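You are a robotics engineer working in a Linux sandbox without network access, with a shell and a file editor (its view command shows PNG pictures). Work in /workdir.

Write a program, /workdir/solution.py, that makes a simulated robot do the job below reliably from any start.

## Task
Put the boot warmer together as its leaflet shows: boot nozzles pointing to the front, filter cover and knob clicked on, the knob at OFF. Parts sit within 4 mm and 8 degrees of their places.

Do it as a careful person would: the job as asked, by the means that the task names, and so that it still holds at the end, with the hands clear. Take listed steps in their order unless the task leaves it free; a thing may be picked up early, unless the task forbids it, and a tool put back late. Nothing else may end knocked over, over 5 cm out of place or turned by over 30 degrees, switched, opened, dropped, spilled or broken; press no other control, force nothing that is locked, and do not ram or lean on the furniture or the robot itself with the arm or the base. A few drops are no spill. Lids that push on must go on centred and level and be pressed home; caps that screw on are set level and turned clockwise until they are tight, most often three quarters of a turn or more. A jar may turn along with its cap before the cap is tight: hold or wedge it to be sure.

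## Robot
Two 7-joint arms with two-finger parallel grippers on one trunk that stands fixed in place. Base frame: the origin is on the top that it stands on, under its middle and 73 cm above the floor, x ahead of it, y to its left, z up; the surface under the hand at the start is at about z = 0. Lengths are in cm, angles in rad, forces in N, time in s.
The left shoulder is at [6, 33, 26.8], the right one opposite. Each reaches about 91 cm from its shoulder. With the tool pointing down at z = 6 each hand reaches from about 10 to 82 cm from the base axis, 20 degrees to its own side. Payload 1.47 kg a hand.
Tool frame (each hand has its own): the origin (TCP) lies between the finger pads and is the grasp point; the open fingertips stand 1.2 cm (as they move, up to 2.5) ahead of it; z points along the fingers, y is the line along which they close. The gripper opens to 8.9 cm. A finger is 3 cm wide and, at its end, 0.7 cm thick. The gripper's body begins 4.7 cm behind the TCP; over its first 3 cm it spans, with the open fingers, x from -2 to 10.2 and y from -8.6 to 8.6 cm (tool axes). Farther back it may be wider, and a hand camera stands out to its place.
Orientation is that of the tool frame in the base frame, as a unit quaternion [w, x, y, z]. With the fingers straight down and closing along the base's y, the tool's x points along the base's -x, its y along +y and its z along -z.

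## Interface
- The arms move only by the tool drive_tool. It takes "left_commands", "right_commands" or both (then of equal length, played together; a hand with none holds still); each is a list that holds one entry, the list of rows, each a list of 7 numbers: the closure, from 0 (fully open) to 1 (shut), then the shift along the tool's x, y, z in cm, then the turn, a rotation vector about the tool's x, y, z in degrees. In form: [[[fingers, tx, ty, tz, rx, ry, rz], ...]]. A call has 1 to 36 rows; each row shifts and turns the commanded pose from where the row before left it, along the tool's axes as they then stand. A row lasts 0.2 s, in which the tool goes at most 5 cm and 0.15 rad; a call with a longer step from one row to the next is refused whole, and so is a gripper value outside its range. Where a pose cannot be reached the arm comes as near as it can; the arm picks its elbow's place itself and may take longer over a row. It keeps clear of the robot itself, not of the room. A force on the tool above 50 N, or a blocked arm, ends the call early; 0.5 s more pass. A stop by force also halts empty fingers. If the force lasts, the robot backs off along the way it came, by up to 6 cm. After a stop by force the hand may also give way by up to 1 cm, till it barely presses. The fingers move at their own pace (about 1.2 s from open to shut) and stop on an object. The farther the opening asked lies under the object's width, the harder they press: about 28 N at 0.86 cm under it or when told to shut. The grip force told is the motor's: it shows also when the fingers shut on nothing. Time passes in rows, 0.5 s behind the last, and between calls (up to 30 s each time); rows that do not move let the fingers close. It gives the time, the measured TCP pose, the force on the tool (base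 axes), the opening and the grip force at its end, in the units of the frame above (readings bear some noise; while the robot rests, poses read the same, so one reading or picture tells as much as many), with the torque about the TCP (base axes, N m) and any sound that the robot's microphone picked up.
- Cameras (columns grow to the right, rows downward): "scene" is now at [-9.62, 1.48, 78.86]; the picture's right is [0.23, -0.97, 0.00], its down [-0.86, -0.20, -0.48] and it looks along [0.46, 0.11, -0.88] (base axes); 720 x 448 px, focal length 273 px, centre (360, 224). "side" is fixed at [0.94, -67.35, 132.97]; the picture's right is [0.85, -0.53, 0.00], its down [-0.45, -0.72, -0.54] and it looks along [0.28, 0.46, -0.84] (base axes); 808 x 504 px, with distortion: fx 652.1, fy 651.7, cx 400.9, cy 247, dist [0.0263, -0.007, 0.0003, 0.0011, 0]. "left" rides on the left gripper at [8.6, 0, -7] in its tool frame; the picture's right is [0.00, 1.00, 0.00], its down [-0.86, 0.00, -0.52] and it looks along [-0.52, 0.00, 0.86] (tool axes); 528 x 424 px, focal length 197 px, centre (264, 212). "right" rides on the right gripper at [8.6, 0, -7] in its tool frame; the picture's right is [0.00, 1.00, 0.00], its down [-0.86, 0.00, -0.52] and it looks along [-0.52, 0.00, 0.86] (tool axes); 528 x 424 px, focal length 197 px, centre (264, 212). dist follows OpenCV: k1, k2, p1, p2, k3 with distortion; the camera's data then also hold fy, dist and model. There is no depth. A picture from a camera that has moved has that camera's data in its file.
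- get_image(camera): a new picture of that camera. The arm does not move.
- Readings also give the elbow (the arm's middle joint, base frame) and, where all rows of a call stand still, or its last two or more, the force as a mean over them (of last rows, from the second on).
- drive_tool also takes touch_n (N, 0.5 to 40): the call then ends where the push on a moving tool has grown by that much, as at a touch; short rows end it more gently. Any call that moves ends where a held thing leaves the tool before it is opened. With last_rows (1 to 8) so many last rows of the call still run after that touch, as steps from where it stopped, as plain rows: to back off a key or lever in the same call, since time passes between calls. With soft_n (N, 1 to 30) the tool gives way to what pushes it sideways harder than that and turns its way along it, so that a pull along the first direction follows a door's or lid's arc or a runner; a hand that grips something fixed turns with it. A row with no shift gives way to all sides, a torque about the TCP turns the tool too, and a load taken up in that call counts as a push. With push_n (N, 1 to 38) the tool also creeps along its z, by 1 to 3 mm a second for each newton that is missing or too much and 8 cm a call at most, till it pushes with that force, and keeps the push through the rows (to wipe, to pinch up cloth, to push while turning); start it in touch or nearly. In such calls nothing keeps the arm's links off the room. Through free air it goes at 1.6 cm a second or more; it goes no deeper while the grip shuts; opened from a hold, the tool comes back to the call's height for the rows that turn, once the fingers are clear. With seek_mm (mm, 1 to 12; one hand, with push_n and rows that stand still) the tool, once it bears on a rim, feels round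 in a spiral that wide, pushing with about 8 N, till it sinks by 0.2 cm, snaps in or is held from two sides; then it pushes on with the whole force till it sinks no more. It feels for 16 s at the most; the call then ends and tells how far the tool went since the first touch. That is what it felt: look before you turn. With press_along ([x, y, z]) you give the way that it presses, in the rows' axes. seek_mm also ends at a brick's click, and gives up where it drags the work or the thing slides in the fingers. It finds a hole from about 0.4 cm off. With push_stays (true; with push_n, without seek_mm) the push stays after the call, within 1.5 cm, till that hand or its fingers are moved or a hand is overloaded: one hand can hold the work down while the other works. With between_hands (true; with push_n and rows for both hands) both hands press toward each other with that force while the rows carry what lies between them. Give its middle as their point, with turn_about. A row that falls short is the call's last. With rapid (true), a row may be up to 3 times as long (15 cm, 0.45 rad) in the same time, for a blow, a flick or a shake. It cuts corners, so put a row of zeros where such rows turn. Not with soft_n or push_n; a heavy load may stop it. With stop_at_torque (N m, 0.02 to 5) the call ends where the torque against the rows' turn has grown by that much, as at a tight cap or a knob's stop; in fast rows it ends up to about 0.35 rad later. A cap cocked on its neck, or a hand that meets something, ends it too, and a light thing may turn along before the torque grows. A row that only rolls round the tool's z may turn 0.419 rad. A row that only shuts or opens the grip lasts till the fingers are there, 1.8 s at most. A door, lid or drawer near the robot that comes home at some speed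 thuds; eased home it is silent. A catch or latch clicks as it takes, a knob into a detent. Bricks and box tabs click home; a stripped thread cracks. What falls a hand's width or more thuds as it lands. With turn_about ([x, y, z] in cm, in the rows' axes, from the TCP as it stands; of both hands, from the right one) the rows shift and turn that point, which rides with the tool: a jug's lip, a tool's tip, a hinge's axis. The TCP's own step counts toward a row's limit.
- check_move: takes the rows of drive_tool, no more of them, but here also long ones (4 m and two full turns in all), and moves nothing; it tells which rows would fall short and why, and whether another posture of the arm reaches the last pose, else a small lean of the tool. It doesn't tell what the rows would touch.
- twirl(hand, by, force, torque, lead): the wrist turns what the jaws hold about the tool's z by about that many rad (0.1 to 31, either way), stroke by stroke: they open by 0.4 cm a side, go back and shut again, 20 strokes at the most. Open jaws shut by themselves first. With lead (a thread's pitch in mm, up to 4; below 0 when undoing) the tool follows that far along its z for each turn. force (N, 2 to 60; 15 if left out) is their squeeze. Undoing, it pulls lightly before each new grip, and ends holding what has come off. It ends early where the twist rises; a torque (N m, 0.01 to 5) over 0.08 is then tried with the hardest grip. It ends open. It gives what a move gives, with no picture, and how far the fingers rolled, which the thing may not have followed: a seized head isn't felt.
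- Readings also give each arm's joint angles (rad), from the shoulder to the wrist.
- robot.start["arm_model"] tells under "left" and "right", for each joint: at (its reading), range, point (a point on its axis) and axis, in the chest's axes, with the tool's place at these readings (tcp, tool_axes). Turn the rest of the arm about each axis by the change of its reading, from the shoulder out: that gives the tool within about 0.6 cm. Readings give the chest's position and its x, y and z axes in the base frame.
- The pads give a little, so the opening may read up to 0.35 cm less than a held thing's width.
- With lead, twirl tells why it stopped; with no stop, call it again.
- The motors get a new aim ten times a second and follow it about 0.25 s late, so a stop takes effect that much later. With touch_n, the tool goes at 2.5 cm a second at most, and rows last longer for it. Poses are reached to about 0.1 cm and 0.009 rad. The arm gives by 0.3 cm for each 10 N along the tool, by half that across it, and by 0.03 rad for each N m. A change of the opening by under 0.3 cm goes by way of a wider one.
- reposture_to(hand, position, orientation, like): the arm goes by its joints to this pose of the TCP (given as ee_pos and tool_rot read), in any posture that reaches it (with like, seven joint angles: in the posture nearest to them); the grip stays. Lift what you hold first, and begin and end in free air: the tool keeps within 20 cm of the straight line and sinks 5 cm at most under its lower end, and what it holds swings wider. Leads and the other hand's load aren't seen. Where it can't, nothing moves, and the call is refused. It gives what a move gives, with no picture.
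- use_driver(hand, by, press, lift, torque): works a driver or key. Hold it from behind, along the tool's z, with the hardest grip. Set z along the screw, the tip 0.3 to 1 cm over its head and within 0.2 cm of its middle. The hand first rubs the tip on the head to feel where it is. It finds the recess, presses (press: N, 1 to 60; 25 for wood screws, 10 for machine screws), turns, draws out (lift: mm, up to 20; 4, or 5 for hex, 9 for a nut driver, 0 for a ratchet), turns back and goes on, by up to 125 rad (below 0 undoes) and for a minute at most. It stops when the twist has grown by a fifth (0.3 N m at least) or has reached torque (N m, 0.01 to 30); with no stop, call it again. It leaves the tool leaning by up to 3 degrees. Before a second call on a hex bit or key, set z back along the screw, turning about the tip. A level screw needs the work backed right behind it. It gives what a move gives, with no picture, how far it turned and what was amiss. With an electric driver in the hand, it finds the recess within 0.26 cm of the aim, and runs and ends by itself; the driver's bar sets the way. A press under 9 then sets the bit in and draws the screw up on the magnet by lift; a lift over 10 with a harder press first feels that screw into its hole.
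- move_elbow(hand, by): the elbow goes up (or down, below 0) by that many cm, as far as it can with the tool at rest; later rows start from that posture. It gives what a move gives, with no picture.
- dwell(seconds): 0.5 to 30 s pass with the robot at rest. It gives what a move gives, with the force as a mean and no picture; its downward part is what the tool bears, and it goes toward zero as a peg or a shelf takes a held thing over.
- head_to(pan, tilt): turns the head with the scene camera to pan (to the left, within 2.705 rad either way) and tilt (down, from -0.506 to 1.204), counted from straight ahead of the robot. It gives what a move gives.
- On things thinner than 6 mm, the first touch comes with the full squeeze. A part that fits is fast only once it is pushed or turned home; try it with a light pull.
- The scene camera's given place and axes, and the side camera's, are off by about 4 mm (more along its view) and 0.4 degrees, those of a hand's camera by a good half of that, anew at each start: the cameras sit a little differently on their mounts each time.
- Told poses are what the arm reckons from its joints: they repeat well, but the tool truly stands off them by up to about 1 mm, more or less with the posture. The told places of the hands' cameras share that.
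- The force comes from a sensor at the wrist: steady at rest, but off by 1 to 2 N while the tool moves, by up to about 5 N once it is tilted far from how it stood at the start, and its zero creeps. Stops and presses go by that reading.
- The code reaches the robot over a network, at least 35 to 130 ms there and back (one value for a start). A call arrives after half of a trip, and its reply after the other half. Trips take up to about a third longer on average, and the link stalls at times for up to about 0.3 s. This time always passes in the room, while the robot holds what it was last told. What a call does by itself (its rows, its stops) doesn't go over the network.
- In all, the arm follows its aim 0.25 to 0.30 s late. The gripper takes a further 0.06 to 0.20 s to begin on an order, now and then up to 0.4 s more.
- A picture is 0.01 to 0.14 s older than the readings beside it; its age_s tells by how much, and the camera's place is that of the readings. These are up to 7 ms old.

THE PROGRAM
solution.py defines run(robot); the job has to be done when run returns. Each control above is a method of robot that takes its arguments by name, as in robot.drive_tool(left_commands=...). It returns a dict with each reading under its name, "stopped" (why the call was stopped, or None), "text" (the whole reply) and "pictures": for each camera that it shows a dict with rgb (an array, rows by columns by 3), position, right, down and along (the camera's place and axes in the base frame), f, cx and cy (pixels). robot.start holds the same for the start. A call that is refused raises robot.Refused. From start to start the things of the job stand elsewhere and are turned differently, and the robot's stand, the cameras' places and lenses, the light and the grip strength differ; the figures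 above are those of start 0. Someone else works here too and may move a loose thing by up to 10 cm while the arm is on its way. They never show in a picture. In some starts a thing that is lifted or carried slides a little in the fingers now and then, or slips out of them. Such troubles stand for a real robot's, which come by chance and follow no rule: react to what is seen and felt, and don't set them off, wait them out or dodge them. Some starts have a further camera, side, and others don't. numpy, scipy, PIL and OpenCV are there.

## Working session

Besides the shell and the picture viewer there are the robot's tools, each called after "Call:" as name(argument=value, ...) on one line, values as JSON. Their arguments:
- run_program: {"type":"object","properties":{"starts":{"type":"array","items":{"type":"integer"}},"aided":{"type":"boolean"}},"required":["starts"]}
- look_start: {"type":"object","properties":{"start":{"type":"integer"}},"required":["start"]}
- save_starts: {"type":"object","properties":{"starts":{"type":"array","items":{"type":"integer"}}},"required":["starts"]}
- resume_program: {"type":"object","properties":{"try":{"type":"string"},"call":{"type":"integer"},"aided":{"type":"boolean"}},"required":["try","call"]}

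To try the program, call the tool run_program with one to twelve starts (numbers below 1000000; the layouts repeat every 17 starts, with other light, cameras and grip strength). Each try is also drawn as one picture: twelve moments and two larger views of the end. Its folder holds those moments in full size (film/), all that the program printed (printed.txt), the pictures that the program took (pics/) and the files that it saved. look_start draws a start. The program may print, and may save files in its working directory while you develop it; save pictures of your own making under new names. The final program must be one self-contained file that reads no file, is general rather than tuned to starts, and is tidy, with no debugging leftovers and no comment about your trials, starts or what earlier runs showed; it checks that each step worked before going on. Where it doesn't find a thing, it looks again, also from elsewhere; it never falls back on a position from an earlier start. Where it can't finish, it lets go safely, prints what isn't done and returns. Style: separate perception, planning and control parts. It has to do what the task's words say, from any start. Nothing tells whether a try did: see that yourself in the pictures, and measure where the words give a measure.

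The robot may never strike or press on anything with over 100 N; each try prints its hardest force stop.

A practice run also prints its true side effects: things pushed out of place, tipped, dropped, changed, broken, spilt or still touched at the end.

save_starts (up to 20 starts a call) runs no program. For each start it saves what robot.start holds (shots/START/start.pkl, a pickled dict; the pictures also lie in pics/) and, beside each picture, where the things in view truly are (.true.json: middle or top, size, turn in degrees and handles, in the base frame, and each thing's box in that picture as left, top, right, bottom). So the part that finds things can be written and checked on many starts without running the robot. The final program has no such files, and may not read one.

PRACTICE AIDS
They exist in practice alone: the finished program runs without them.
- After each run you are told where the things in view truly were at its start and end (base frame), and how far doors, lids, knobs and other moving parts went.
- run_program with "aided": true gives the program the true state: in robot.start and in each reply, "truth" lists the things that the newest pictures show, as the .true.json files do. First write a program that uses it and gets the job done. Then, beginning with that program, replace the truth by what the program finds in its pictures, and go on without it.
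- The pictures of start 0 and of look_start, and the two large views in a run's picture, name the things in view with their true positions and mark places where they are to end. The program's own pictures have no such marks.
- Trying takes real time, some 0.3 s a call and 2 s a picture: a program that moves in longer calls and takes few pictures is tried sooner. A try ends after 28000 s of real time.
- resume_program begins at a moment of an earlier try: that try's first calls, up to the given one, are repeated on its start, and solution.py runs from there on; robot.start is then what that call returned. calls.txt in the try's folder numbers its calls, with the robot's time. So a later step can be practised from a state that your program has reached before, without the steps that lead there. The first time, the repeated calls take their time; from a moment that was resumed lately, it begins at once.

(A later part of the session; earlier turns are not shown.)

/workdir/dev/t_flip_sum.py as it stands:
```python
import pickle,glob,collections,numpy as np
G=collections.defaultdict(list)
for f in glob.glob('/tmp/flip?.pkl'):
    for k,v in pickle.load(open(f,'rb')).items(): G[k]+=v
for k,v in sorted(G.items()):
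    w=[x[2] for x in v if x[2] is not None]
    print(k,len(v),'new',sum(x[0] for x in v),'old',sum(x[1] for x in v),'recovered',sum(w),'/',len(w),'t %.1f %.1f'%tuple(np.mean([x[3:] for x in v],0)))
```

Call:
run_program(starts=[202,203,204,205,206,207,208,210,211,212,213,215], aided=true)

```text
start 202: the program ran to its end; ended at 1104 s after 541 calls; force stops 0; side effects: none; picture: runs/023_start202/film.png
truly, at the start (base frame, cm): boot tube middle [34.9, 39.7, 5.4], turned 5.0 degrees; boot tube middle [18.4, -43.7, 5.4], turned 121.0 degrees; boot tube middle [49.5, -6.8, 6.6], turned 83.0 degrees; boot tube middle [35.1, -55.5, 5.4], turned -169.0 degrees; boot nozzle middle [38.0, 31.0, 4.7], turned -90.0 degrees; glove tube middle [17.2, 19.9, 4.8], turned -154.0 degrees; glove paddle middle [63.6, 16.1, 1.3], turned 102.0 degrees; boot nozzle middle [38.0, -47.0, 4.7], turned -90.0 degrees; glove tube middle [16.4, -26.9, 1.5], turned 124.0 degrees; glove paddle middle [47.2, -38.4, 6.0], turned -81.0 degrees; air filter middle [27.4, 26.5, 3.7], turned -90.0 degrees; drip trough middle [26.7, -35.3, 2.4], turned -90.0 degrees; filter cover middle [27.4, 15.0, 2.3], turned -90.0 degrees; timer knob middle [29.5, -49.3, 2.2], turned 151.0 degrees; boot warmer base middle [34.4, -8.0, 5.3], turned -90.0 degrees; boot warmer board middle [37.9, -8.0, 1.4], turned -90.0 degrees
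truly, at the end (base frame, cm): boot tube middle [41.0, -2.8, 20.0], turned -91.0 degrees; boot tube middle [40.9, -13.3, 20.0], turned 180.0 degrees; boot tube middle [41.0, -2.8, 11.4], turned 90.0 degrees; boot tube middle [41.0, -13.2, 11.4], turned -90.0 degrees; boot nozzle middle [39.0, -13.3, 26.7], turned -91.0 degrees; glove tube middle [35.4, 4.1, 10.8], turned 90.0 degrees; glove paddle middle [35.4, -20.2, 18.2], turned 90.0 degrees; boot nozzle middle [39.1, -2.7, 26.7], turned -91.0 degrees; glove tube middle [35.4, -20.3, 10.8], turned 90.0 degrees; glove paddle middle [35.4, 4.1, 18.2], turned -90.0 degrees; air filter middle [33.9, -3.8, 7.3], turned -90.0 degrees; drip trough middle [27.6, -8.1, 8.4], turned 90.0 degrees; filter cover middle [33.9, -3.8, 9.3], turned -90.0 degrees; timer knob middle [33.9, -13.2, 9.2], turned -91.0 degrees; dryer ball middle [28.2, -71.1, 2.6], turned -176.0 degrees; ball holder middle [10.9, -78.0, 1.3], turned -90.0 degrees
Setback: a catch has come undone.
Setback: the glove tube didn't come up.
The boot warmer is put together.
[129 views, 2442s, cpu 386s]

start 203: the program ran to its end; ended at 781 s after 424 calls; force stops 0; side effects: none; picture: runs/023_start203/film.png
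truly, at the start (base frame, cm): boot tube middle [50.5, 11.6, 6.6], turned -69.0 degrees; boot tube middle [48.6, -45.5, 6.6], turned -178.0 degrees; boot tube middle [50.1, 34.0, 6.6], turned 71.0 degrees; boot tube middle [47.5, -26.5, 6.6], turned 61.0 degrees; boot nozzle middle [38.0, 36.0, 4.7], turned -90.0 degrees; glove tube middle [34.5, 43.5, 4.8], turned -48.0 degrees; glove paddle middle [23.7, 39.1, 6.0], turned -120.0 degrees; boot nozzle middle [38.0, -42.0, 4.7], turned -90.0 degrees; glove tube middle [33.3, -50.6, 4.8], turned -49.0 degrees; glove paddle middle [35.7, -34.8, 6.0], turned -145.0 degrees; air filter middle [27.4, 31.5, 3.7], turned -90.0 degrees; drip trough middle [17.8, -37.1, 1.2], turned -93.0 degrees; filter cover middle [25.5, 19.5, 2.3], turned 40.0 degrees; timer knob middle [26.7, -44.2, 2.2], turned -65.0 degrees; boot warmer base middle [34.4, -3.0, 5.3], turned -90.0 degrees; boot warmer board middle [37.9, -3.0, 1.4], turned -90.0 degrees
truly, at the end (base frame, cm): boot tube middle [40.9, 2.3, 20.0], turned -91.0 degrees; boot tube middle [41.0, -8.1, 11.4], turned -90.0 degrees; boot tube middle [41.0, -8.1, 20.0], turned 0.0 degrees; boot tube middle [41.0, 2.2, 11.4], turned 90.0 degrees; boot nozzle middle [39.0, 2.3, 26.7], turned -91.0 degrees; glove tube middle [35.4, -15.2, 10.8], turned 180.0 degrees; glove paddle middle [35.4, -15.2, 18.2], turned 90.0 degrees; boot nozzle middle [39.2, -8.2, 26.7], turned -90.0 degrees; glove tube middle [35.4, 9.2, 10.8], turned 90.0 degrees; glove paddle middle [35.4, 9.1, 18.2], turned -90.0 degrees; air filter middle [33.9, 1.2, 7.3], turned -90.0 degrees; drip trough middle [27.5, -2.9, 8.4], turned 90.0 degrees; filter cover middle [33.9, 1.2, 9.3], turned 90.0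 degrees; timer knob middle [33.9, -8.2, 9.2], turned -88.0 degrees; dryer ball middle [28.2, -66.1, 2.6], turned -176.0 degrees; ball holder middle [10.9, -73.0, 1.3], turned -90.0 degrees
Setback: the right hand didn't get through: stopped in row 2 (right hand): the held thing left the tool; the commanded pose is now the measured one.
The boot warmer is put together.
[98 views, 1771s, cpu 213s]

start 204: the program ran to its end; ended at 888 s after 460 calls; force stops 0; side effects: none; picture: runs/023_start204/film.png
truly, at the start (base frame, cm): boot tube middle [35.3, 55.4, 2.1], turned 162.0 degrees; boot tube middle [46.5, -18.3, 6.6], turned 61.0 degrees; boot tube middle [52.1, 31.8, 6.6], turned -54.0 degrees; boot tube middle [46.8, -32.4, 6.6], turned -164.0 degrees; boot nozzle middle [38.0, 41.0, 4.7], turned -90.0 degrees; glove tube middle [34.1, 28.6, 6.0], turned 112.0 degrees; glove paddle middle [32.8, 21.3, 6.0], turned -61.0 degrees; boot nozzle middle [38.0, -37.0, 4.7], turned -90.0 degrees; glove tube middle [57.8, -22.5, 4.8], turned 78.0 degrees; glove paddle middle [64.7, -36.8, 1.3], turned -103.0 degrees; air filter middle [27.4, 36.5, 3.7], turned -90.0 degrees; drip trough middle [22.5, -26.5, 2.4], turned -34.0 degrees; filter cover middle [27.4, 25.0, 2.3], turned -90.0 degrees; timer knob middle [26.7, -39.2, 2.2], turned -65.0 degrees; boot warmer base middle [34.4, 2.0, 5.3], turned -90.0 degrees; boot warmer board middle [37.9, 2.0, 1.4], turned -90.0 degrees
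truly, at the end (base frame, cm): boot tube middle [41.0, -3.2, 20.0], turned 0.0 degrees; boot tube middle [41.0, 7.1, 11.4], turned 90.0 degrees; boot tube middle [41.0, 7.1, 20.0], turned -90.0 degrees; boot tube middle [41.0, -3.2, 11.4], turned -90.0 degrees; boot nozzle middle [39.2, 7.1, 26.7], turned -90.0 degrees; glove tube middle [35.4, 14.2, 10.8], turned 180.0 degrees; glove paddle middle [35.5, 14.1, 18.2], turned -90.0 degrees; boot nozzle middle [39.1, -3.2, 26.7], turned -90.0 degrees; glove tube middle [35.4, -10.2, 10.8], turned 89.0 degrees; glove paddle middle [35.4, -10.2, 18.2], turned -91.0 degrees; air filter middle [34.0, 6.1, 7.3], turned -90.0 degrees; drip trough middle [27.6, 2.1, 8.4], turned 90.0 degrees; filter cover middle [33.9, 6.2, 9.3], turned -90.0 degrees; timer knob middle [33.9, -3.2, 9.2], turned -89.0 degrees; ball holder middle [10.9, -68.0, 1.3], turned -90.0 degrees; dryer ball middle [28.2, -61.1, 2.6], turned -176.0 degrees
The boot warmer is put together.
[108 views, 2042s, cpu 277s]

start 205: the program ran to its end; ended at 767 s after 412 calls; force stops 0; side effects: none; picture: runs/023_start205/film.png
truly, at the start (base frame, cm): boot tube middle [49.5, -5.6, 6.6], turned -174.0 degrees; boot tube middle [36.3, -61.4, 2.1], turned -2.0 degrees; boot tube middle [48.5, 13.2, 6.6], turned -26.0 degrees; boot tube middle [48.8, -29.5, 6.6], turned 31.0 degrees; boot nozzle middle [38.0, 31.0, 4.7], turned -90.0 degrees; glove tube middle [36.1, 10.9, 6.0], turned -157.0 degrees; glove paddle middle [29.3, 37.5, 4.8], turned 32.0 degrees; boot nozzle middle [38.0, -47.0, 4.7], turned -90.0 degrees; glove tube middle [18.8, -27.7, 4.8], turned -50.0 degrees; glove paddle middle [49.9, -18.8, 6.0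], turned 61.0 degrees; air filter middle [27.4, 26.5, 3.7], turned -90.0 degrees; drip trough middle [21.6, -38.5, 2.4], turned -148.0 degrees; filter cover middle [28.9, 15.1, 2.3], turned -113.0 degrees; timer knob middle [27.8, -51.0, 2.2], turned 120.0 degrees; boot warmer base middle [34.4, -8.0, 5.3], turned -90.0 degrees; boot warmer board middle [37.9, -8.0, 1.4], turned -90.0 degrees
truly, at the end (base frame, cm): boot tube middle [41.0, -2.8, 11.4], turned -179.0 degrees; boot tube middle [41.1, -13.2, 20.0], turned 180.0 degrees; boot tube middle [41.0, -2.8, 20.0], turned 1.0 degrees; boot tube middle [41.0, -13.2, 11.4], turned 90.0 degrees; boot nozzle middle [39.2, -13.2, 26.7], turned -90.0 degrees; glove tube middle [35.4, 4.2, 10.8], turned -90.0 degrees; glove paddle middle [35.4, 4.3, 18.2], turned 90.0 degrees; boot nozzle middle [39.0, -2.8, 26.7], turned -89.0 degrees; glove tube middle [35.4, -20.2, 10.8], turned -90.0 degrees; glove paddle middle [35.5, -20.1, 18.2], turned 91.0 degrees; air filter middle [33.9, -3.7, 7.3], turned -90.0 degrees; drip trough middle [27.6, -8.0, 8.4], turned -90.0 degrees; filter cover middle [33.9, -3.8, 9.3], turned -90.0 degrees; timer knob middle [33.9, -13.2, 9.2], turned -90.0 degrees; dryer ball middle [28.2, -71.1, 2.6], turned -176.0 degrees; ball holder middle [10.9, -78.0, 1.3], turned -90.0 degrees
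Setback: the glove tube isn't as it was.
The boot warmer is put together.
[96 views, 1904s, cpu 234s]

start 206: the program ran to its end; ended at 1117 s after 534 calls; force stops 0; side effects: none; picture: runs/023_start206/film.png
truly, at the start (base frame, cm): boot tube middle [57.8, 34.2, 5.4], turned -13.0 degrees; boot tube middle [19.0, -9.0, 5.4], turned -152.0 degrees; boot tube middle [48.6, 23.7, 6.6], turned -70.0 degrees; boot tube middle [38.3, -45.6, 5.4], turned -18.0 degrees; boot nozzle middle [38.0, 41.0, 4.7], turned -90.0 degrees; glove tube middle [50.6, 14.6, 6.0], turned 91.0 degrees; glove paddle middle [17.2, 25.7, 4.8], turned 117.0 degrees; boot nozzle middle [38.0, -37.0, 4.7], turned -90.0 degrees; glove tube middle [19.5, -23.9, 4.8], turned 98.0 degrees; glove paddle middle [44.4, -17.9, 6.0], turned -48.0 degrees; air filter middle [27.4, 36.5, 3.7], turned -90.0 degrees; drip trough middle [26.7, -25.3, 2.4], turned -90.0 degrees; filter cover middle [27.6, 23.4, 2.3], turned -141.0 degrees; timer knob middle [26.7, -39.2, 2.2], turned -65.0 degrees; boot warmer base middle [34.4, 2.0, 5.3], turned -90.0 degrees; boot warmer board middle [37.9, 2.0, 1.4], turned -90.0 degrees
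truly, at the end (base frame, cm): boot tube middle [41.1, -3.2, 11.4], turned -90.0 degrees; boot tube middle [41.1, -3.2, 20.0], turned -180.0 degrees; boot tube middle [41.0, 7.2, 11.4], turned -90.0 degrees; boot tube middle [40.9, 7.2, 20.0], turned 90.0 degrees; boot nozzle middle [39.2, -3.2, 26.7], turned -90.0 degrees; glove tube middle [35.4, 14.2, 10.8], turned 90.0 degrees; glove paddle middle [35.5, -10.1, 18.2], turned 89.0 degrees; boot nozzle middle [39.0, 7.2, 26.7], turned -90.0 degrees; glove tube middle [35.4, -10.2, 10.8], turned 0.0 degrees; glove paddle middle [35.3, 14.1, 18.2], turned 90.0 degrees; air filter middle [33.9, 6.2, 7.3], turned -90.0 degrees; drip trough middle [27.6, 2.0, 8.4], turned -90.0 degrees; filter cover middle [33.9, 6.2, 9.3], turned -90.0 degrees; timer knob middle [33.9, -3.2, 9.2], turned -91.0 degrees; ball holder middle [10.9, -68.0, 1.3], turned -90.0 degrees; dryer ball middle [28.2, -61.1, 2.6], turned -176.0 degrees
Setback: the left hand didn't get through: stopped (left hand): the held thing left the tool; the commanded pose is now the measured one.
Setback: the boot nozzle isn't as it was.
The boot warmer is put together.
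[137 views, 2530s, cpu 421s]

start 207: the program ran to its end; ended at 1068 s after 504 calls; force stops 0; side effects: none; picture: runs/023_start207/film.png
truly, at the start (base frame, cm): boot tube middle [45.9, 38.2, 6.6], turned -15.0 degrees; boot tube middle [34.4, -20.0, 6.6], turned -79.0 degrees; boot tube middle [62.6, 47.7, 2.1], turned 106.0 degrees; boot tube middle [27.2, -35.9, 5.4], turned 152.0 degrees; boot nozzle middle [38.0, 51.0, 4.7], turned -90.0 degrees; glove tube middle [15.2, 25.5, 1.5], turned -95.0 degrees; glove paddle middle [18.7, 36.5, 4.8], turned 77.0 degrees; boot nozzle middle [38.0, -27.0, 4.7], turned -90.0 degrees; glove tube middle [51.7, -2.9, 6.0], turned 82.0 degrees; glove paddle middle [60.5, -22.9, 1.3], turned -98.0 degrees; air filter middle [27.4, 46.5, 3.7], turned -90.0 degrees; drip trough middle [19.4, -3.8, 1.9], turned -84.0 degrees; filter cover middle [27.4, 35.0, 2.3], turned -90.0 degrees; timer knob middle [25.8, -27.9, 2.2], turned 112.0 degrees; dryer ball middle [36.0, -55.2, 2.6], turned -35.0 degrees; dryer ball middle [28.2, -51.1, 2.6], turned -176.0 degrees
truly, at the end (base frame, cm): boot tube middle [41.0, 17.2, 11.4], turned 0.0 degrees; boot tube middle [41.0, 6.8, 11.4], turned -90.0 degrees; boot tube middle [41.0, 6.8, 20.0], turned 179.0 degrees; boot tube middle [41.0, 17.3, 20.0], turned 90.0 degrees; boot nozzle middle [39.1, 17.2, 26.7], turned -90.0 degrees; glove tube middle [35.4, -0.2, 10.8], turned 89.0 degrees; glove paddle middle [35.5, 24.3, 18.2], turned 91.0 degrees; boot nozzle middle [39.0, 6.8, 26.7], turned -90.0 degrees; glove tube middle [35.4, 24.2, 10.8], turned -90.0 degrees; glove paddle middle [35.4, -0.2, 18.2], turned -91.0 degrees; air filter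 middle [33.9, 16.2, 7.3], turned -90.0 degrees; drip trough middle [27.5, 12.1, 8.4], turned -90.0 degrees; filter cover middle [33.9, 16.2, 9.3], turned 90.0 degrees; timer knob middle [33.9, 6.8, 9.2], turned -90.0 degrees; ball holder middle [10.9, -58.0, 1.3], turned -90.0 degrees; dryer ball middle [28.7, -59.7, 2.6], turned 137.0 degrees
The boot warmer is put together.
[120 views, 2322s, cpu 344s]

start 208: the program ran to its end; ended at 774 s after 413 calls; force stops 0; side effects: none; picture: runs/023_start208/film.png
truly, at the start (base frame, cm): boot tube middle [35.2, 30.1, 6.6], turned -61.0 degrees; boot tube middle [48.1, -14.6, 6.6], turned -81.0 degrees; boot tube middle [48.9, 14.3, 6.6], turned 131.0 degrees; boot tube middle [31.6, -23.5, 6.6], turned -23.0 degrees; boot nozzle middle [38.0, 41.0, 4.7], turned -90.0 degrees; glove tube middle [21.9, 39.9, 6.0], turned -123.0 degrees; glove paddle middle [18.1, 16.7, 4.8], turned -54.0 degrees; boot nozzle middle [38.0, -37.0, 4.7], turned -90.0 degrees; glove tube middle [46.7, -33.4, 6.0], turned -117.0 degrees; glove paddle middle [53.2, -25.4, 6.0], turned -120.0 degrees; air filter middle [27.4, 36.5, 3.7], turned -90.0 degrees; drip trough middle [18.0, -23.1, 2.1], turned 163.0 degrees; filter cover middle [27.5, 20.5, 2.3], turned -178.0 degrees; timer knob middle [29.6, -39.4, 2.2], turned -117.0 degrees; boot warmer base middle [34.4, 2.0, 5.3], turned -90.0 degrees; boot warmer board middle [37.9, 2.0, 1.4], turned -90.0 degrees
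truly, at the end (base frame, cm): boot tube middle [41.0, 7.2, 20.0], turned -90.0 degrees; boot tube middle [41.0, 7.2, 11.4], turned -90.0 degrees; boot tube middle [41.0, -3.2, 11.4], turned 90.0 degrees; boot tube middle [41.0, -3.2, 20.0], turned 0.0 degrees; boot nozzle middle [39.2, 7.1, 26.7], turned -90.0 degrees; glove tube middle [35.4, -10.2, 10.8], turned 89.0 degrees; glove paddle middle [35.4, -10.2, 18.2], turned -91.0 degrees; boot nozzle middle [39.1, -3.3, 26.7], turned -90.0 degrees; glove tube middle [35.4, 14.2, 10.8], turned 180.0 degrees; glove paddle middle [35.4, 14.1, 18.2], turned -90.0 degrees; air filter middle [33.8, 6.2, 7.3], turned -90.0 degrees; drip trough middle [27.7, 2.0, 8.4], turned -90.0 degrees; filter cover middle [33.9, 6.2, 9.3], turned 90.0 degrees; timer knob middle [33.9, -3.2, 9.2], turned -89.0 degrees; ball holder middle [10.9, -68.0, 1.3], turned -90.0 degrees; dryer ball middle [28.2, -61.1, 2.6], turned -176.0 degrees
Setback: the glove tube isn't as it was.
The boot warmer is put together.
[95 views, 1911s, cpu 247s]

start 210: the program ran to its end; ended at 869 s after 447 calls; force stops 0; side effects: none; picture: runs/023_start210/film.png
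truly, at the start (base frame, cm): boot tube middle [46.3, 31.5, 6.6], turned -126.0 degrees; boot tube middle [49.1, -28.7, 6.6], turned 13.0 degrees; boot tube middle [11.0, 20.7, 2.1], turned -168.0 degrees; boot tube middle [49.5, -36.0, 6.6], turned -149.0 degrees; boot nozzle middle [38.0, 41.0, 4.7], turned -90.0 degrees; glove tube middle [21.5, 33.0, 6.0], turned -116.0 degrees; glove paddle middle [26.0, 52.3, 1.3], turned -3.0 degrees; boot nozzle middle [38.0, -37.0, 4.7], turned -90.0 degrees; glove tube middle [57.4, -33.7, 4.8], turned 119.0 degrees; glove paddle middle [26.3, -19.5, 6.0], turned -124.0 degrees; air filter middle [27.4, 36.5, 3.7], turned -90.0 degrees; drip trough middle [17.1, -18.6, 1.2], turned 90.0 degrees; filter cover middle [27.4, 25.0, 2.3], turned -90.0 degrees; timer knob middle [26.7, -39.2, 2.2], turned -65.0 degrees; boot warmer base middle [34.4, 2.0, 5.3], turned -90.0 degrees; boot warmer board middle [37.9, 2.0, 1.4], turned -90.0 degrees
truly, at the end (base frame, cm): boot tube middle [40.9, 6.7, 20.0], turned -177.0 degrees; boot tube middle [41.3, -3.6, 11.4], turned 2.0 degrees; boot tube middle [41.3, -3.7, 20.0], turned 2.0 degrees; boot tube middle [40.9, 6.8, 11.4], turned -88.0 degrees; boot nozzle middle [38.9, 6.7, 26.7], turned -87.0 degrees; glove tube middle [36.0, -10.9, 10.8], turned -178.0 degrees; glove paddle middle [36.0, -10.9, 18.2], turned -88.0 degrees; boot nozzle middle [39.4, -3.7, 26.7], turned -89.0 degrees; glove tube middle [35.0, 13.5, 10.8], turned 91.0 degrees; glove paddle middle [34.9, 13.5, 18.2], turned -89.0 degrees; air filter middle [33.9, 5.4, 7.3], turned -88.0 degrees; drip trough middle [27.7, 1.0, 8.4], turned 93.0 degrees; filter cover middle [33.8, 5.5, 9.3], turned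 -88.0 degrees; timer knob middle [34.2, -3.9, 9.2], turned -85.0 degrees; ball holder middle [10.9, -68.0, 1.3], turned -90.0 degrees; dryer ball middle [28.2, -61.1, 2.6], turned -176.0 degrees
The boot warmer is put together.
[104 views, 2047s, cpu 267s]

start 211: the program ran to its end; ended at 693 s after 365 calls; force stops 0; side effects: none; picture: runs/023_start211/film.png
truly, at the start (base frame, cm): boot tube middle [47.6, 38.6, 6.6], turned 141.0 degrees; boot tube middle [44.3, -27.8, 6.6], turned -53.0 degrees; boot tube middle [49.8, 16.2, 6.6], turned -114.0 degrees; boot tube middle [52.0, -27.0, 6.6], turned -5.0 degrees; boot nozzle middle [38.0, 41.0, 4.7], turned -90.0 degrees; glove tube middle [57.4, 38.2, 4.8], turned -106.0 degrees; glove paddle middle [48.5, 7.7, 6.0], turned 171.0 degrees; boot nozzle middle [38.0, -37.0, 4.7], turned -90.0 degrees; glove tube middle [26.0, -47.0, 4.8], turned -44.0 degrees; glove paddle middle [52.8, -37.1, 6.0], turned 147.0 degrees; air filter middle [27.4, 36.5, 3.7], turned -90.0 degrees; drip trough middle [22.3, -25.0, 2.4], turned -55.0 degrees; filter cover middle [29.2, 24.5, 2.3], turned -123.0 degrees; timer knob middle [28.9, -41.2, 2.2], turned -94.0 degrees; boot warmer base middle [34.4, 2.0, 5.3], turned -90.0 degrees; boot warmer board middle [37.9, 2.0, 1.4], turned -90.0 degrees
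truly, at the end (base frame, cm): boot tube middle [41.5, -3.2, 20.0], turned 92.0 degrees; boot tube middle [41.5, -3.2, 11.4], turned 2.0 degrees; boot tube middle [41.2, 7.2, 20.0], turned -89.0 degrees; boot tube middle [41.2, 7.2, 11.4], turned 1.0 degrees; boot nozzle middle [39.3, 7.2, 26.7], turned -89.0 degrees; glove tube middle [35.4, 14.0, 10.8], turned -88.0 degrees; glove paddle middle [36.1, -10.4, 18.2], turned 91.0 degrees; boot nozzle middle [39.6, -3.2, 26.7], turned -88.0 degrees; glove tube middle [36.2, -10.4, 10.8], turned -89.0 degrees; glove paddle middle [35.3, 13.9, 18.2], turned -88.0 degrees; air filter middle [34.2, 5.9, 7.3], turned -88.0 degrees; drip trough middle [28.0, 1.5, 8.4], turned 92.0 degrees; filter cover middle [34.1, 6.0, 9.3], turned -88.0 degrees; timer knob middle [34.4, -3.4, 9.2], turned -90.0 degrees; ball holder middle [10.9, -68.0, 1.3], turned -90.0 degrees; dryer ball middle [28.2, -61.1, 2.6], turned -176.0 degrees
The boot warmer is put together.
[84 views, 1749s, cpu 214s]

start 212: the program ran to its end; ended at 814 s after 421 calls; force stops 0; side effects: none; picture: runs/023_start212/film.png
truly, at the start (base frame, cm): boot tube middle [50.6, 15.1, 6.6], turned -79.0 degrees; boot tube middle [46.0, -31.5, 6.6], turned 38.0 degrees; boot tube middle [34.4, 16.6, 6.6], turned 0.0 degrees; boot tube middle [50.6, -6.6, 6.6], turned -14.0 degrees; boot nozzle middle [38.0, 36.0, 4.7], turned -90.0 degrees; glove tube middle [35.3, 26.7, 6.0], turned 14.0 degrees; glove paddle middle [32.9, 44.4, 4.8], turned -65.0 degrees; boot nozzle middle [38.0, -42.0, 4.7], turned -90.0 degrees; glove tube middle [48.5, -12.7, 6.0], turned -95.0 degrees; glove paddle middle [59.4, -35.0, 1.3], turned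 68.0 degrees; air filter middle [26.9, 33.0, 3.7], turned 83.0 degrees; drip trough middle [23.4, -29.4, 2.4], turned 33.0 degrees; filter cover middle [27.4, 20.0, 2.3], turned -90.0 degrees; timer knob middle [26.7, -44.2, 2.2], turned -65.0 degrees; boot warmer base middle [34.4, -3.0, 5.3], turned -90.0 degrees
truly, at the end (base frame, cm): boot tube middle [40.9, 1.9, 20.0], turned -88.0 degrees; boot tube middle [41.2, -8.5, 11.4], turned 92.0 degrees; boot tube middle [41.1, -8.5, 20.0], turned 2.0 degrees; boot tube middle [40.9, 1.9, 11.4], turned 2.0 degrees; boot nozzle middle [39.1, 1.8, 26.7], turned -88.0 degrees; glove tube middle [35.1, 8.7, 10.8], turned 92.0 degrees; glove paddle middle [35.1, 8.8, 18.2], turned -88.0 degrees; boot nozzle middle [39.2, -8.5, 26.7], turned -89.0 degrees; glove tube middle [35.8, -15.6, 10.8], turned -88.0 degrees; glove paddle middle [35.8, -15.6, 18.2], turned 91.0 degrees; air filter middle [33.9, 0.7, 7.3], turned 92.0 degrees; drip trough middle [27.6, -3.8, 8.4], turned 92.0 degrees; filter cover middle [33.8, 0.7, 9.3], turned -88.0 degrees; timer knob middle [34.1, -8.7, 9.2], turned -87.0 degrees; dryer ball middle [28.2, -66.1, 2.6], turned -176.0 degrees; ball holder middle [10.9, -73.0, 1.3], turned -90.0 degrees
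The boot warmer is put together.
[98 views, 2019s, cpu 263s]

start 213: the program ran to its end; ended at 913 s after 463 calls; force stops 0; side effects: none; picture: runs/023_start213/film.png
truly, at the start (base frame, cm): boot tube middle [56.3, 39.5, 5.4], turned -92.0 degrees; boot tube middle [58.1, -15.2, 5.4], turned -162.0 degrees; boot tube middle [50.2, 14.6, 6.6], turned -3.0 degrees; boot tube middle [11.6, -24.2, 2.1], turned -93.0 degrees; boot nozzle middle [38.0, 51.0, 4.7], turned -90.0 degrees; glove tube middle [33.5, 43.1, 6.0], turned -179.0 degrees; glove paddle middle [36.1, 58.5, 4.8], turned 21.0 degrees; boot nozzle middle [38.0, -27.0, 4.7], turned -90.0 degrees; glove tube middle [33.7, -15.5, 6.0], turned 167.0 degrees; glove paddle middle [49.8, -6.7, 6.0], turned -178.0 degrees; air filter middle [27.4, 46.5, 3.7], turned -90.0 degrees; drip trough middle [16.6, -12.0, 2.0], turned 144.0 degrees; filter cover middle [27.4, 35.0, 2.3], turned -90.0 degrees; timer knob middle [26.7, -29.2, 2.2], turned -65.0 degrees; dryer ball middle [36.0, -55.2, 2.6], turned -35.0 degrees; dryer ball middle [28.2, -51.1, 2.6], turned -176.0 degrees
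truly, at the end (base frame, cm): boot tube middle [41.0, 6.6, 11.4], turned -89.0 degrees; boot tube middle [40.8, 17.0, 20.0], turned -89.0 degrees; boot tube middle [40.9, 17.0, 11.4], turned 1.0 degrees; boot tube middle [40.9, 6.6, 20.0], turned -179.0 degrees; boot nozzle middle [39.0, 6.6, 26.7], turned -89.0 degrees; glove tube middle [35.2, 23.9, 10.8], turned -178.0 degrees; glove paddle middle [35.1, 23.9, 18.2], turned 92.0 degrees; boot nozzle middle [38.9, 17.0, 26.7], turned -88.0 degrees; glove tube middle [35.5, -0.5, 10.8], turned -179.0 degrees; glove paddle middle [35.5, -0.5, 18.2], turned 91.0 degrees; air filter middle [33.7, 15.9, 7.3], turned -89.0 degrees; drip trough middle [27.6, 11.7, 8.4], turned -89.0 degrees; filter cover middle [33.8, 15.9, 9.3], turned 91.0 degrees; timer knob middle [33.9, 6.5, 9.2], turned -89.0 degrees; ball holder middle [10.9, -58.0, 1.3], turned -90.0 degrees; dryer ball middle [28.7, -59.7, 2.6], turned 137.0 degrees
Setback: the drip trough isn't as it was.
Setback: the boot nozzle isn't as it was.
The boot warmer is put together.
[113 views, 2058s, cpu 267s]

start 215: the program ran to its end; ended at 1199 s after 581 calls; force stops 0; side effects: none; picture: runs/023_start215/film.png
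truly, at the start (base frame, cm): boot tube middle [44.0, 22.3, 6.6], turned -91.0 degrees; boot tube middle [25.3, -24.3, 6.6], turned -163.0 degrees; boot tube middle [53.2, 37.1, 6.6], turned -26.0 degrees; boot tube middle [32.1, -45.3, 5.4], turned 4.0 degrees; boot nozzle middle [38.0, 41.0, 4.7], turned -90.0 degrees; glove tube middle [35.2, 23.8, 6.0], turned -15.0 degrees; glove paddle middle [30.1, 54.5, 1.3], turned -23.0 degrees; boot nozzle middle [38.0, -37.0, 4.7], turned -90.0 degrees; glove tube middle [17.3, -4.2, 4.8], turned -117.0 degrees; glove paddle middle [33.2, -21.3, 6.0], turned -100.0 degrees; air filter middle [27.4, 36.5, 3.7], turned -90.0 degrees; drip trough middle [19.0, -41.1, 2.1], turned -124.0 degrees; filter cover middle [27.4, 25.0, 2.3], turned -90.0 degrees; timer knob middle [29.6, -40.2, 2.2], turned 172.0 degrees; boot warmer base middle [34.4, 2.0, 5.3], turned -90.0 degrees; boot warmer board middle [37.9, 2.0, 1.4], turned -90.0 degrees
truly, at the end (base frame, cm): boot tube middle [41.0, -3.2, 11.4], turned -91.0 degrees; boot tube middle [41.1, -3.2, 20.0], turned 179.0 degrees; boot tube middle [41.0, 7.3, 20.0], turned -90.0 degrees; boot tube middle [41.0, 7.2, 11.4], turned 90.0 degrees; boot nozzle middle [39.1, 7.3, 26.7], turned -90.0 degrees; glove tube middle [35.4, -10.2, 10.8], turned -90.0 degrees; glove paddle middle [35.4, -10.2, 18.2], turned -90.0 degrees; boot nozzle middle [39.2, -3.1, 26.7], turned -91.0 degrees; glove tube middle [35.4, 14.2, 10.8], turned -90.0 degrees; glove paddle middle [35.4, 14.1, 18.2], turned -90.0 degrees; air filter middle [34.0, 6.1, 7.3], turned -90.0 degrees; drip trough middle [27.6, 1.9, 8.4], turned -90.0 degrees; filter cover middle [33.9, 6.2, 9.3], turned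 -90.0 degrees; timer knob middle [33.9, -3.2, 9.2], turned -90.0 degrees; ball holder middle [10.9, -68.0, 1.3], turned -90.0 degrees; dryer ball middle [28.2, -61.1, 2.6], turned -176.0 degrees
Setback: the fingers met something by the timer knob.
Setback: the drip trough isn't in its place.
Setback: the drip trough isn't as it was.
Setback: the drip trough isn't as it was.
Setback: the drip trough isn't as it was.
Setback: the drip trough isn't as it was.
Setback: the drip trough isn't as it was.
Setback: the drip trough isn't as it was.
Setback: the drip trough isn't as it was.
The boot warmer is put together.
[142 views, 2681s, cpu 574s]
```

```bash
cd /workdir; pgrep -fa t_flip; cat /tmp/o0 | sed 's/np\.//g' | cut -c1-220; python dev/t_flip_sum.py | awk '{print}' | tail -40 | awk '{n+=$(NF-10)} {print}' | cut -c1-110 | head -40; grep -c OTHERWAY runs/023_*/log.txt | tr '\n' ' '; grep -h OTHERWAY runs/023_*/log.txt
```

```text
015_start40 [63, 64] boot tube [11.7 16.7  2.1] yaw -172 z [-0.98 -0.21 -0.  ] (True_, True_, False_) q 0.70 0.70 (float64(0.47), 'boot tube [13.8 16.9  2.1] yaw 31 z [ 0.99  0.15 -0.  ]')
015_start45 [34, 35, 36] drip trough [ 18.9 -41.    1.9] yaw 146 z [-0.14  0.01  0.99] (True_, True_, False_) q 0.56 0.56 (float64(0.41), 'drip trough [ 19.3 -41.9   2.2] yaw 144 z [ 0.83 -0.55  0.01]')
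015_start45 [39, 40, 41] drip trough [ 18.9 -41.1   1.9] yaw 146 z [-0.12 -0.01  0.99] (True_, True_, False_) q 0.56 0.56 (float64(0.37), 'drip trough [ 18.5 -41.2   1.2] yaw -33 z [-0. -0.  1.]')
012_start17 [99] boot tube [27.4 54.3  2.1] yaw -119 z [0.65 0.76 0.  ] (False_, True_, None) q 0.34 0.32 boot tube [27.8 54.8  2.1] yaw 36 z [-0.64 -0.77  0.  ]
012_start19 [103, 104, 105] boot nozzle [ 37.7 -37.1   4.7] yaw 1 z [-0. -0.  1.] (True_, True_, False_) q 0.39 0.39 (float64(0.36), 'boot nozzle [ 37.8 -37.1   4.7] yaw -180 z [-0.  0.  1.]')
012_start20 [42, 43, 44] drip trough [19.4 -3.9  1.9] yaw -174 z [-0.24  0.01  0.97] (True_, True_, False_) q 0.70 0.70 (float64(0.42), 'drip trough [20.2 -4.   2.2] yaw -171 z [1.   0.1  0.01]')
012_start21 [35, 36, 37] drip trough [ 18.  -23.2   2. ] yaw 73 z [-0.1 -0.   1. ] (True_, True_, False_) q 0.75 0.75 (float64(0.34), 'drip trough [ 17.6 -23.5   1.2] yaw -107 z [-0.  0.  1.]')
012_start21 [38, 39, 40] drip trough [ 18.  -23.1   2.1] yaw 73 z [-0.1  -0.01  0.99] (True_, True_, False_) q 0.60 0.60 (float64(0.62), 'drip trough [ 18.  -23.2   2.1] yaw -106 z [ 0.13 -0.   -0.99]')
012_start21 [41, 42, 43] drip trough [ 18.  -23.2   2. ] yaw 74 z [-0.1   0.01  1.  ] (True_, True_, False_) q 0.75 0.75 (float64(0.42), 'drip trough [ 17.8 -23.6   1.2] yaw 73 z [-0.  0.  1.]')
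012_start21 [44, 45, 46] drip trough [ 18.  -23.2   2. ] yaw 73 z [-0.09  0.    1.  ] (True_, True_, False_) q 0.75 0.75 (float64(0.39), 'drip trough [ 17.7 -24.    2.2] yaw 73 z [-0.28 -0.96  0.01]')
012_start21 [56, 57, 58] drip trough [ 18.  -23.2   2. ] yaw 74 z [-0.1   0.01  1.  ] (True_, True_, False_) q 0.75 0.75 (float64(0.39), 'drip trough [ 18.5 -23.7   1.2] yaw 71 z [0. 0. 1.]')
012_start23 [62, 63] boot tube [11.2 20.8  2.1] yaw -1 z [-0.98 -0.2   0.  ] (True_, True_, False_) q 0.55 0.55 (float64(0.36), 'boot tube [12.5 21.   2.1] yaw -169 z [-0.97 -0.23 -0.  ]')
012_start23 [72, 73] boot tube [11.2 20.8  2.1] yaw -160 z [-0.98 -0.2  -0.  ] (True_, True_, False_) q 0.56 0.56 (float64(0.37), 'boot tube [13.3 21.   2.1] yaw 27 z [ 0.99  0.15 -0.  ]')
runs/023_start202/log.txt:0 runs/023_start203/log.txt:0 runs/023_start204/log.txt:0 runs/023_start205/log.txt:1 runs/023_start206/log.txt:1 runs/023_start207/log.txt:0 runs/023_start208/log.txt:0 runs/023_start210/log.txt:0 runs/023_start211/log.txt:0 runs/023_start212/log.txt:0 runs/023_start213/log.txt:1 runs/023_start215/log.txt:0   OTHERWAY boot tube v56 [ 0.    0.03 -1.  ] err [-0.03 -0.03  2.27] yaw -90/269 tilt 178.2/1
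  OTHERWAY boot nozzle v103 [-0.04  0.04  1.  ] err [ 0.02 -0.22  0.03] yaw 179/-1 tilt 3.6/3
  OTHERWAY boot tube v73 [-0.01  0.1  -0.99] err [ 0.1  -0.36  2.29] yaw -89/-88 tilt 174.1/0
```

```bash
cd /workdir; awk '/PLAN drip trough/{f=1} f' runs/023_start215/log.txt | awk '/PLAN left lower/{exit} 1' | grep -v "drift\|polish timer\|  base v" | cut -c1-190 | head -120
```

```text
PLAN drip trough #149 67s: right drip trough [ 18.9 -41.2   2.1] cost 9.8 w 4.4 slant 34/30 pt [0.  5.6 2.6] goal [27.5  1.9  7.2] back False
  polish drip trough v42 at [ 18.9 -41.2   2.3] q 0.80 n 358 moved [0.19 6.23] err [ 0.02 -0.06  0.16] yaw 146/-34 tilt 12.5/8
  polish drip trough v42,43 at [ 18.8 -41.1   2. ] q 0.72 n 908 moved [0.08 0.47] err [-0.05 -0.01 -0.12] yaw 146/-34 tilt 7.6/8
    #158 t309 r touch_n=6 [ 14.9  -46.52   4.34] F [0.1 0.5 2.7] gap 5.84  
  grip gap 4.4 F [0.3 0.6 3. ]
  held drip trough v44 q 0.77 n 573 in tool [-0.07 -0.06 -0.04] [1.3 0.7 0.9] err [-0.09 -0.13 -0.08] yaw 180/-1 tilt 1.7/0
  insert: home [27.5  -4.48 11.38]
    #167 t326 r touch_n=5 [27.5  -4.47 13.1 ] F [-0.4  0.1  1.1] gap 4.4  
    #168 t328 r touch_n=5 [27.5  -4.45 11.34] F [0.  0.3 3. ] gap 4.4  TOUCH
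    #169 t330 r touch_n=10 [27.56 -4.38 11.34] F [-0.2  0.   3.1] gap 4.4  TOUCH
  inserted -0.036831363762255265
  standing drip trough v45 q 0.68 n 260 moved [-0.05  0.16  0.01] [-0.5 -0.2 -0.3] err [-0.05 -0.08 -0.5 ] yaw 180/0 tilt 0.7/3
  misfit drip trough 0.41
```

```bash
cd /workdir; grep -n "^PLAN\|^RECOVER\|^LOOK" runs/023_start215/log.txt | cut -c1-170; awk '/LOOK OVER/{f=1} f' runs/023_start215/log.txt | grep -v "drift\|  base v" | grep "trough\|RECOVER\|INSPECT\|#" | cut -c1-190 | head -70
```

```text
21:PLAN air filter #48 50s: left air filter [27.3 36.4  3.7] cost 5.3 w 6.6 slant 15/15 pt [-1.   0.   4.9] goal [33.9  6.1  4.7] back False
36:PLAN filter cover #67 2s: right filter cover [27.3 24.9  2.3] cost 3.3 w 3.0 slant 0/0 pt [0.  2.1 1.2] goal [33.9  6.1  8.2] back False
51:PLAN knob #91 2s: right timer knob [ 29.6 -40.3   2.2] cost 4.6 w 3.1 slant 0/0 pt [-0.3 -1.1  1.3] goal [33.9 -3.2  8.2] back False
55:RECOVER #99 the fingers met something by the timer knob [ 29.59 -40.24   2.15]
62:PLAN knob #107 27s: DETOUR right boot tube [ 32.2 -45.4   5.4] cost 5.5 w 4.2 slant 15/15 pt [0.  0.  8.4] goal [ 52.  -50.2   0. ] back False
72:PLAN knob #127 4s: right timer knob [ 29.5 -40.3   2.1] cost 2.3 w 3.1 slant 0/0 pt [0.  0.  1.1] goal [33.8 -3.3  8.2] back False
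87:PLAN drip trough #149 67s: right drip trough [ 18.9 -41.2   2.1] cost 9.8 w 4.4 slant 34/30 pt [0.  5.6 2.6] goal [27.5  1.9  7.2] back False
102:PLAN left lower boot tube #172 8s: right boot tube [ 52.1 -50.1   5.4] cost 0.6 w 4.2 slant 0/0 pt [0.  0.  8.4] goal [40.9  7.2  6. ] back False
117:PLAN right lower boot tube #191 4s: left boot tube [43.9 22.2  6.6] cost 0.5 w 4.2 slant 0/0 pt [0.  0.  8.4] goal [40.9 -3.3  6. ] back False
132:PLAN left upper boot tube #213 5s: left boot tube [53.1 37.1  6.6] cost 0.4 w 4.2 slant 0/0 pt [0.  0.  8.4] goal [41.   7.2 14.6] back False
152:PLAN right upper boot tube #234 1s: left boot tube [ 25.3 -24.4   6.6] cost 1.1 w 4.2 slant 15/15 pt [0.  0.  8.4] goal [41.  -3.3 14.6] back False
168:PLAN left boot nozzle #253 5s: left boot nozzle [37.9 40.9  4.7] cost 0.6 w 4.6 slant 0/0 pt [0.1 0.  4.7] goal [41.   7.2 23.2] back False
184:PLAN right boot nozzle #273 2s: right boot nozzle [ 37.9 -37.    4.7] cost 0.7 w 4.6 slant 0/0 pt [0.1 0.  4.7] goal [41.  -3.3 23.2] back False
200:PLAN left glove tube #294 14s: right glove tube [17.2 -4.3  4.8] cost 0.9 w 3.0 slant 15/15 pt [0.  0.  7.2] goal [35.3 14.1  6. ] back False
215:PLAN right glove tube #314 10s: left glove tube [35.1 23.7  6. ] cost 0.9 w 3.0 slant 15/15 pt [0.  0.  7.2] goal [ 35.4 -10.3   6. ] back False
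230:PLAN left glove paddle #337 14s: left glove paddle [ 33.2 -21.4   6. ] cost 1.0 w 1.8 slant 0/0 pt [0. 0. 7.] goal [35.2 14.2 13.4] back False
246:PLAN right glove paddle #358 52s: DETOUR left glove paddle [30.  54.3  1.3] cost 8.7 w 5.2 slant 36/60 pt [0.7 0.  4.7] goal [59.8 47.8  0. ] back False
250:PLAN right glove paddle #364 45s: DETOUR left glove paddle [30.1 54.4  1.3] cost 8.7 w 5.2 slant 36/60 pt [0.7 0.  4.7] goal [59.8 47.8  0. ] back False
260:PLAN right glove paddle #386 5s: left glove paddle [59.9 48.   4.8] cost 0.7 w 1.8 slant 0/0 pt [0.  0.  6.6] goal [ 35.4 -10.3  13.4] back False
277:LOOK OVER
290:RECOVER #427 the drip trough isn't in its place [27.57  1.87  8.36]
293:PLAN drip trough #433 2s: left drip trough [27.6  1.9  8.4] cost 1.1 w 4.4 slant 0/0 pt [0.  0.  1.8] goal [27.6  1.9  7.2] back False
295:RECOVER #437 the drip trough isn't as it was [27.62  1.86  8.38]
298:PLAN drip trough #447 2s: right drip trough [27.6  1.9  8.4] cost 1.2 w 4.4 slant 0/0 pt [0.  0.  1.8] goal [27.6  1.9  7.2] back False
300:RECOVER #454 the drip trough isn't as it was [27.62  1.86  8.38]
303:PLAN drip trough #464 1s: right drip trough [27.6  1.9  8.4] cost 3.5 w 4.4 slant 0/0 pt [0.  0.  1.8] goal [27.6  1.9  7.2] back False
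305:RECOVER #468 the drip trough isn't as it was [27.62  1.86  8.38]
308:PLAN drip trough #478 1s: left drip trough [27.6  1.9  8.4] cost 3.5 w 4.4 slant 0/0 pt [0.  0.  1.8] goal [27.6  1.9  7.2] back False
310:RECOVER #485 the drip trough isn't as it was [27.62  1.86  8.38]
313:PLAN drip trough #495 84s: left drip trough [27.6  1.9  8.4] cost 7.1 w 4.4 slant 0/0 pt [0.  0.  1.8] goal [27.6  1.9  7.2] back False
315:RECOVER #499 the drip trough isn't as it was [27.62  1.86  8.38]
318:PLAN drip trough #509 74s: right drip trough [27.6  1.9  8.4] cost 7.2 w 4.4 slant 0/0 pt [0.  0.  1.8] goal [27.6  1.9  7.2] back False
320:RECOVER #516 the drip trough isn't as it was [27.62  1.86  8.38]
323:PLAN drip trough #526 102s: right drip trough [27.6  1.9  8.4] cost 9.6 w 4.4 slant 0/0 pt [0.  0.  1.8] goal [27.6  1.9  7.2] back False
325:RECOVER #530 the drip trough isn't as it was [27.62  1.86  8.38]
328:PLAN drip trough #541 86s: left drip trough [27.6  1.9  8.4] cost 9.5 w 4.4 slant 0/0 pt [0.  0.  1.8] goal [27.6  1.9  7.2] back False
347:LOOK OVER
  standing drip trough v95,96,97,98 q 0.75 n 798 moved [-0.1   0.16  0.44] [2.8 0.6 0. ] err [-0.03 -0.17 -0.1 ] yaw -180/0 tilt 2.8/3
  misfit drip trough 1.19
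  standing drip trough v99,100,101 q 0.76 n 654 moved [-0.11 -0.    0.41] [ 2.6 -0.3  0. ] err [ 0.01 -0.34 -0.11] yaw -180/0 tilt 2.5/3
  misfit drip trough 1.06
RECOVER #427 the drip trough isn't in its place [27.57  1.87  8.36]
INSPECT [27.57  1.87  8.36]
PLAN drip trough #433 2s: left drip trough [27.6  1.9  8.4] cost 1.1 w 4.4 slant 0/0 pt [0.  0.  1.8] goal [27.6  1.9  7.2] back False
  polish drip trough v105 at [27.4  1.9  9.4] q 0.56 n 394 moved [1.06 0.24] err [-0.12 -0.35  0.51] yaw -180/0 tilt 0.1/3
RECOVER #437 the drip trough isn't as it was [27.62  1.86  8.38]
INSPECT [27.62  1.86  8.38]
PLAN drip trough #447 2s: right drip trough [27.6  1.9  8.4] cost 1.2 w 4.4 slant 0/0 pt [0.  0.  1.8] goal [27.6  1.9  7.2] back False
  polish drip trough v109 at [27.5  1.9  9.4] q 0.50 n 395 moved [1.02 0.34] err [-0.   -0.3   0.49] yaw -179/0 tilt 0.0/3
RECOVER #454 the drip trough isn't as it was [27.62  1.86  8.38]
INSPECT [27.62  1.86  8.38]
PLAN drip trough #464 1s: right drip trough [27.6  1.9  8.4] cost 3.5 w 4.4 slant 0/0 pt [0.  0.  1.8] goal [27.6  1.9  7.2] back False
  polish drip trough v113 at [27.5  1.8  9.4] q 0.59 n 395 moved [1.03 0.54] err [ 0.02 -0.36  0.51] yaw -179/0 tilt 0.0/3
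RECOVER #468 the drip trough isn't as it was [27.62  1.86  8.38]
INSPECT [27.62  1.86  8.38]
PLAN drip trough #478 1s: left drip trough [27.6  1.9  8.4] cost 3.5 w 4.4 slant 0/0 pt [0.  0.  1.8] goal [27.6  1.9  7.2] back False
  polish drip trough v117 at [27.5  2.4  9. ] q 0.76 n 343 moved [0.84 5.54] err [-0.04  0.2   0.11] yaw -180/0 tilt 5.5/3
RECOVER #485 the drip trough isn't as it was [27.62  1.86  8.38]
INSPECT [27.62  1.86  8.38]
PLAN drip trough #495 84s: left drip trough [27.6  1.9  8.4] cost 7.1 w 4.4 slant 0/0 pt [0.  0.  1.8] goal [27.6  1.9  7.2] back False
  polish drip trough v121 at [27.6  1.9  9.4] q 0.58 n 394 moved [1.02 0.44] err [ 0.07 -0.33  0.5 ] yaw -179/0 tilt 0.0/3
RECOVER #499 the drip trough isn't as it was [27.62  1.86  8.38]
INSPECT [27.62  1.86  8.38]
PLAN drip trough #509 74s: right drip trough [27.6  1.9  8.4] cost 7.2 w 4.4 slant 0/0 pt [0.  0.  1.8] goal [27.6  1.9  7.2] back False
  polish drip trough v125 at [27.5  1.8  9.4] q 0.54 n 395 moved [1.03 0.52] err [ 0.01 -0.42  0.49] yaw -179/0 tilt 0.0/3
RECOVER #516 the drip trough isn't as it was [27.62  1.86  8.38]
INSPECT [27.62  1.86  8.38]
PLAN drip trough #526 102s: right drip trough [27.6  1.9  8.4] cost 9.6 w 4.4 slant 0/0 pt [0.  0.  1.8] goal [27.6  1.9  7.2] back False
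  polish drip trough v129 at [27.3  2.1  9.4] q 0.63 n 391 moved [1.08 0.18] err [-0.16 -0.15  0.5 ] yaw -180/0 tilt 0.2/3
RECOVER #530 the drip trough isn't as it was [27.62  1.86  8.38]
INSPECT [27.62  1.86  8.38]
PLAN drip trough #541 86s: left drip trough [27.6  1.9  8.4] cost 9.5 w 4.4 slant 0/0 pt [0.  0.  1.8] goal [27.6  1.9  7.2] back False
  polish drip trough v133 at [27.4  2.1  9. ] q 0.81 n 330 moved [0.65 6.26] err [-0.07 -0.1   0.06] yaw -179/0 tilt 6.3/3
  polish drip trough v133,134 at [27.5  2.1  9.4] q 0.52 n 951 moved [0.43 6.2 ] err [-0.01 -0.11  0.49] yaw -180/0 tilt 0.1/3
    #551 t1144 l touch_n=6 [27.51  2.08 11.74] F [ 0.   0.2 -0.3] gap 5.8  
  held drip trough v135 q 0.75 n 575 in tool [ 0.1  -0.03  0.48] [ 0.7  2.9 -0.2] err [-0.04  0.   -0.05] yaw -180/0 tilt 3.2/3
  held drip trough v136 q 0.76 n 551 in tool [0.04 0.02 0.03] [-0.2  0.2  0.2] err [ 0.01  0.06 -0.01] yaw -180/0 tilt 0.7/1
    #559 t1155 l touch_n=5 [27.53  1.94 12.94] F [-0.3  0.1 -0.8] gap 4.4  
    #560 t1158 l touch_n=5 [27.56  1.89 11.8 ] F [ 0.5 -0.1  0.2] gap 4.4  TOUCH
    #561 t1159 l touch_n=10 [27.57  1.92 11.79] F [-0.1  0.6  1.2] gap 4.4  TOUCH
    #562 t1164 l push_n=10 seek_mm=4 [27.59  2.03 11.21] F [-0.2  0.7  1. ] gap 4.4 [-0.03, 0.19, -0.55] SANK
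    #563 t1166 l touch_n=10 [27.66  1.94 11.19] F [-0.1 -0.4 -0.2] gap 4.4  TOUCH
  standing drip trough v137 q 0.87 n 257 moved [ 0.04 -0.02 -0.01] [-0.2  0.1  0.3] err [-0.01  0.01 -0.04] yaw -180/0 tilt 0.2/0
  misfit drip trough 0.11
  standing drip trough v138,139,140,141 q 0.83 n 746 moved [-0.03 -0.04 -0.03] [-0.3 -0.7  0.1] err [-0.08 -0.03 -0.05] yaw -180/0 tilt 0.8/0
  misfit drip trough 0.14
```

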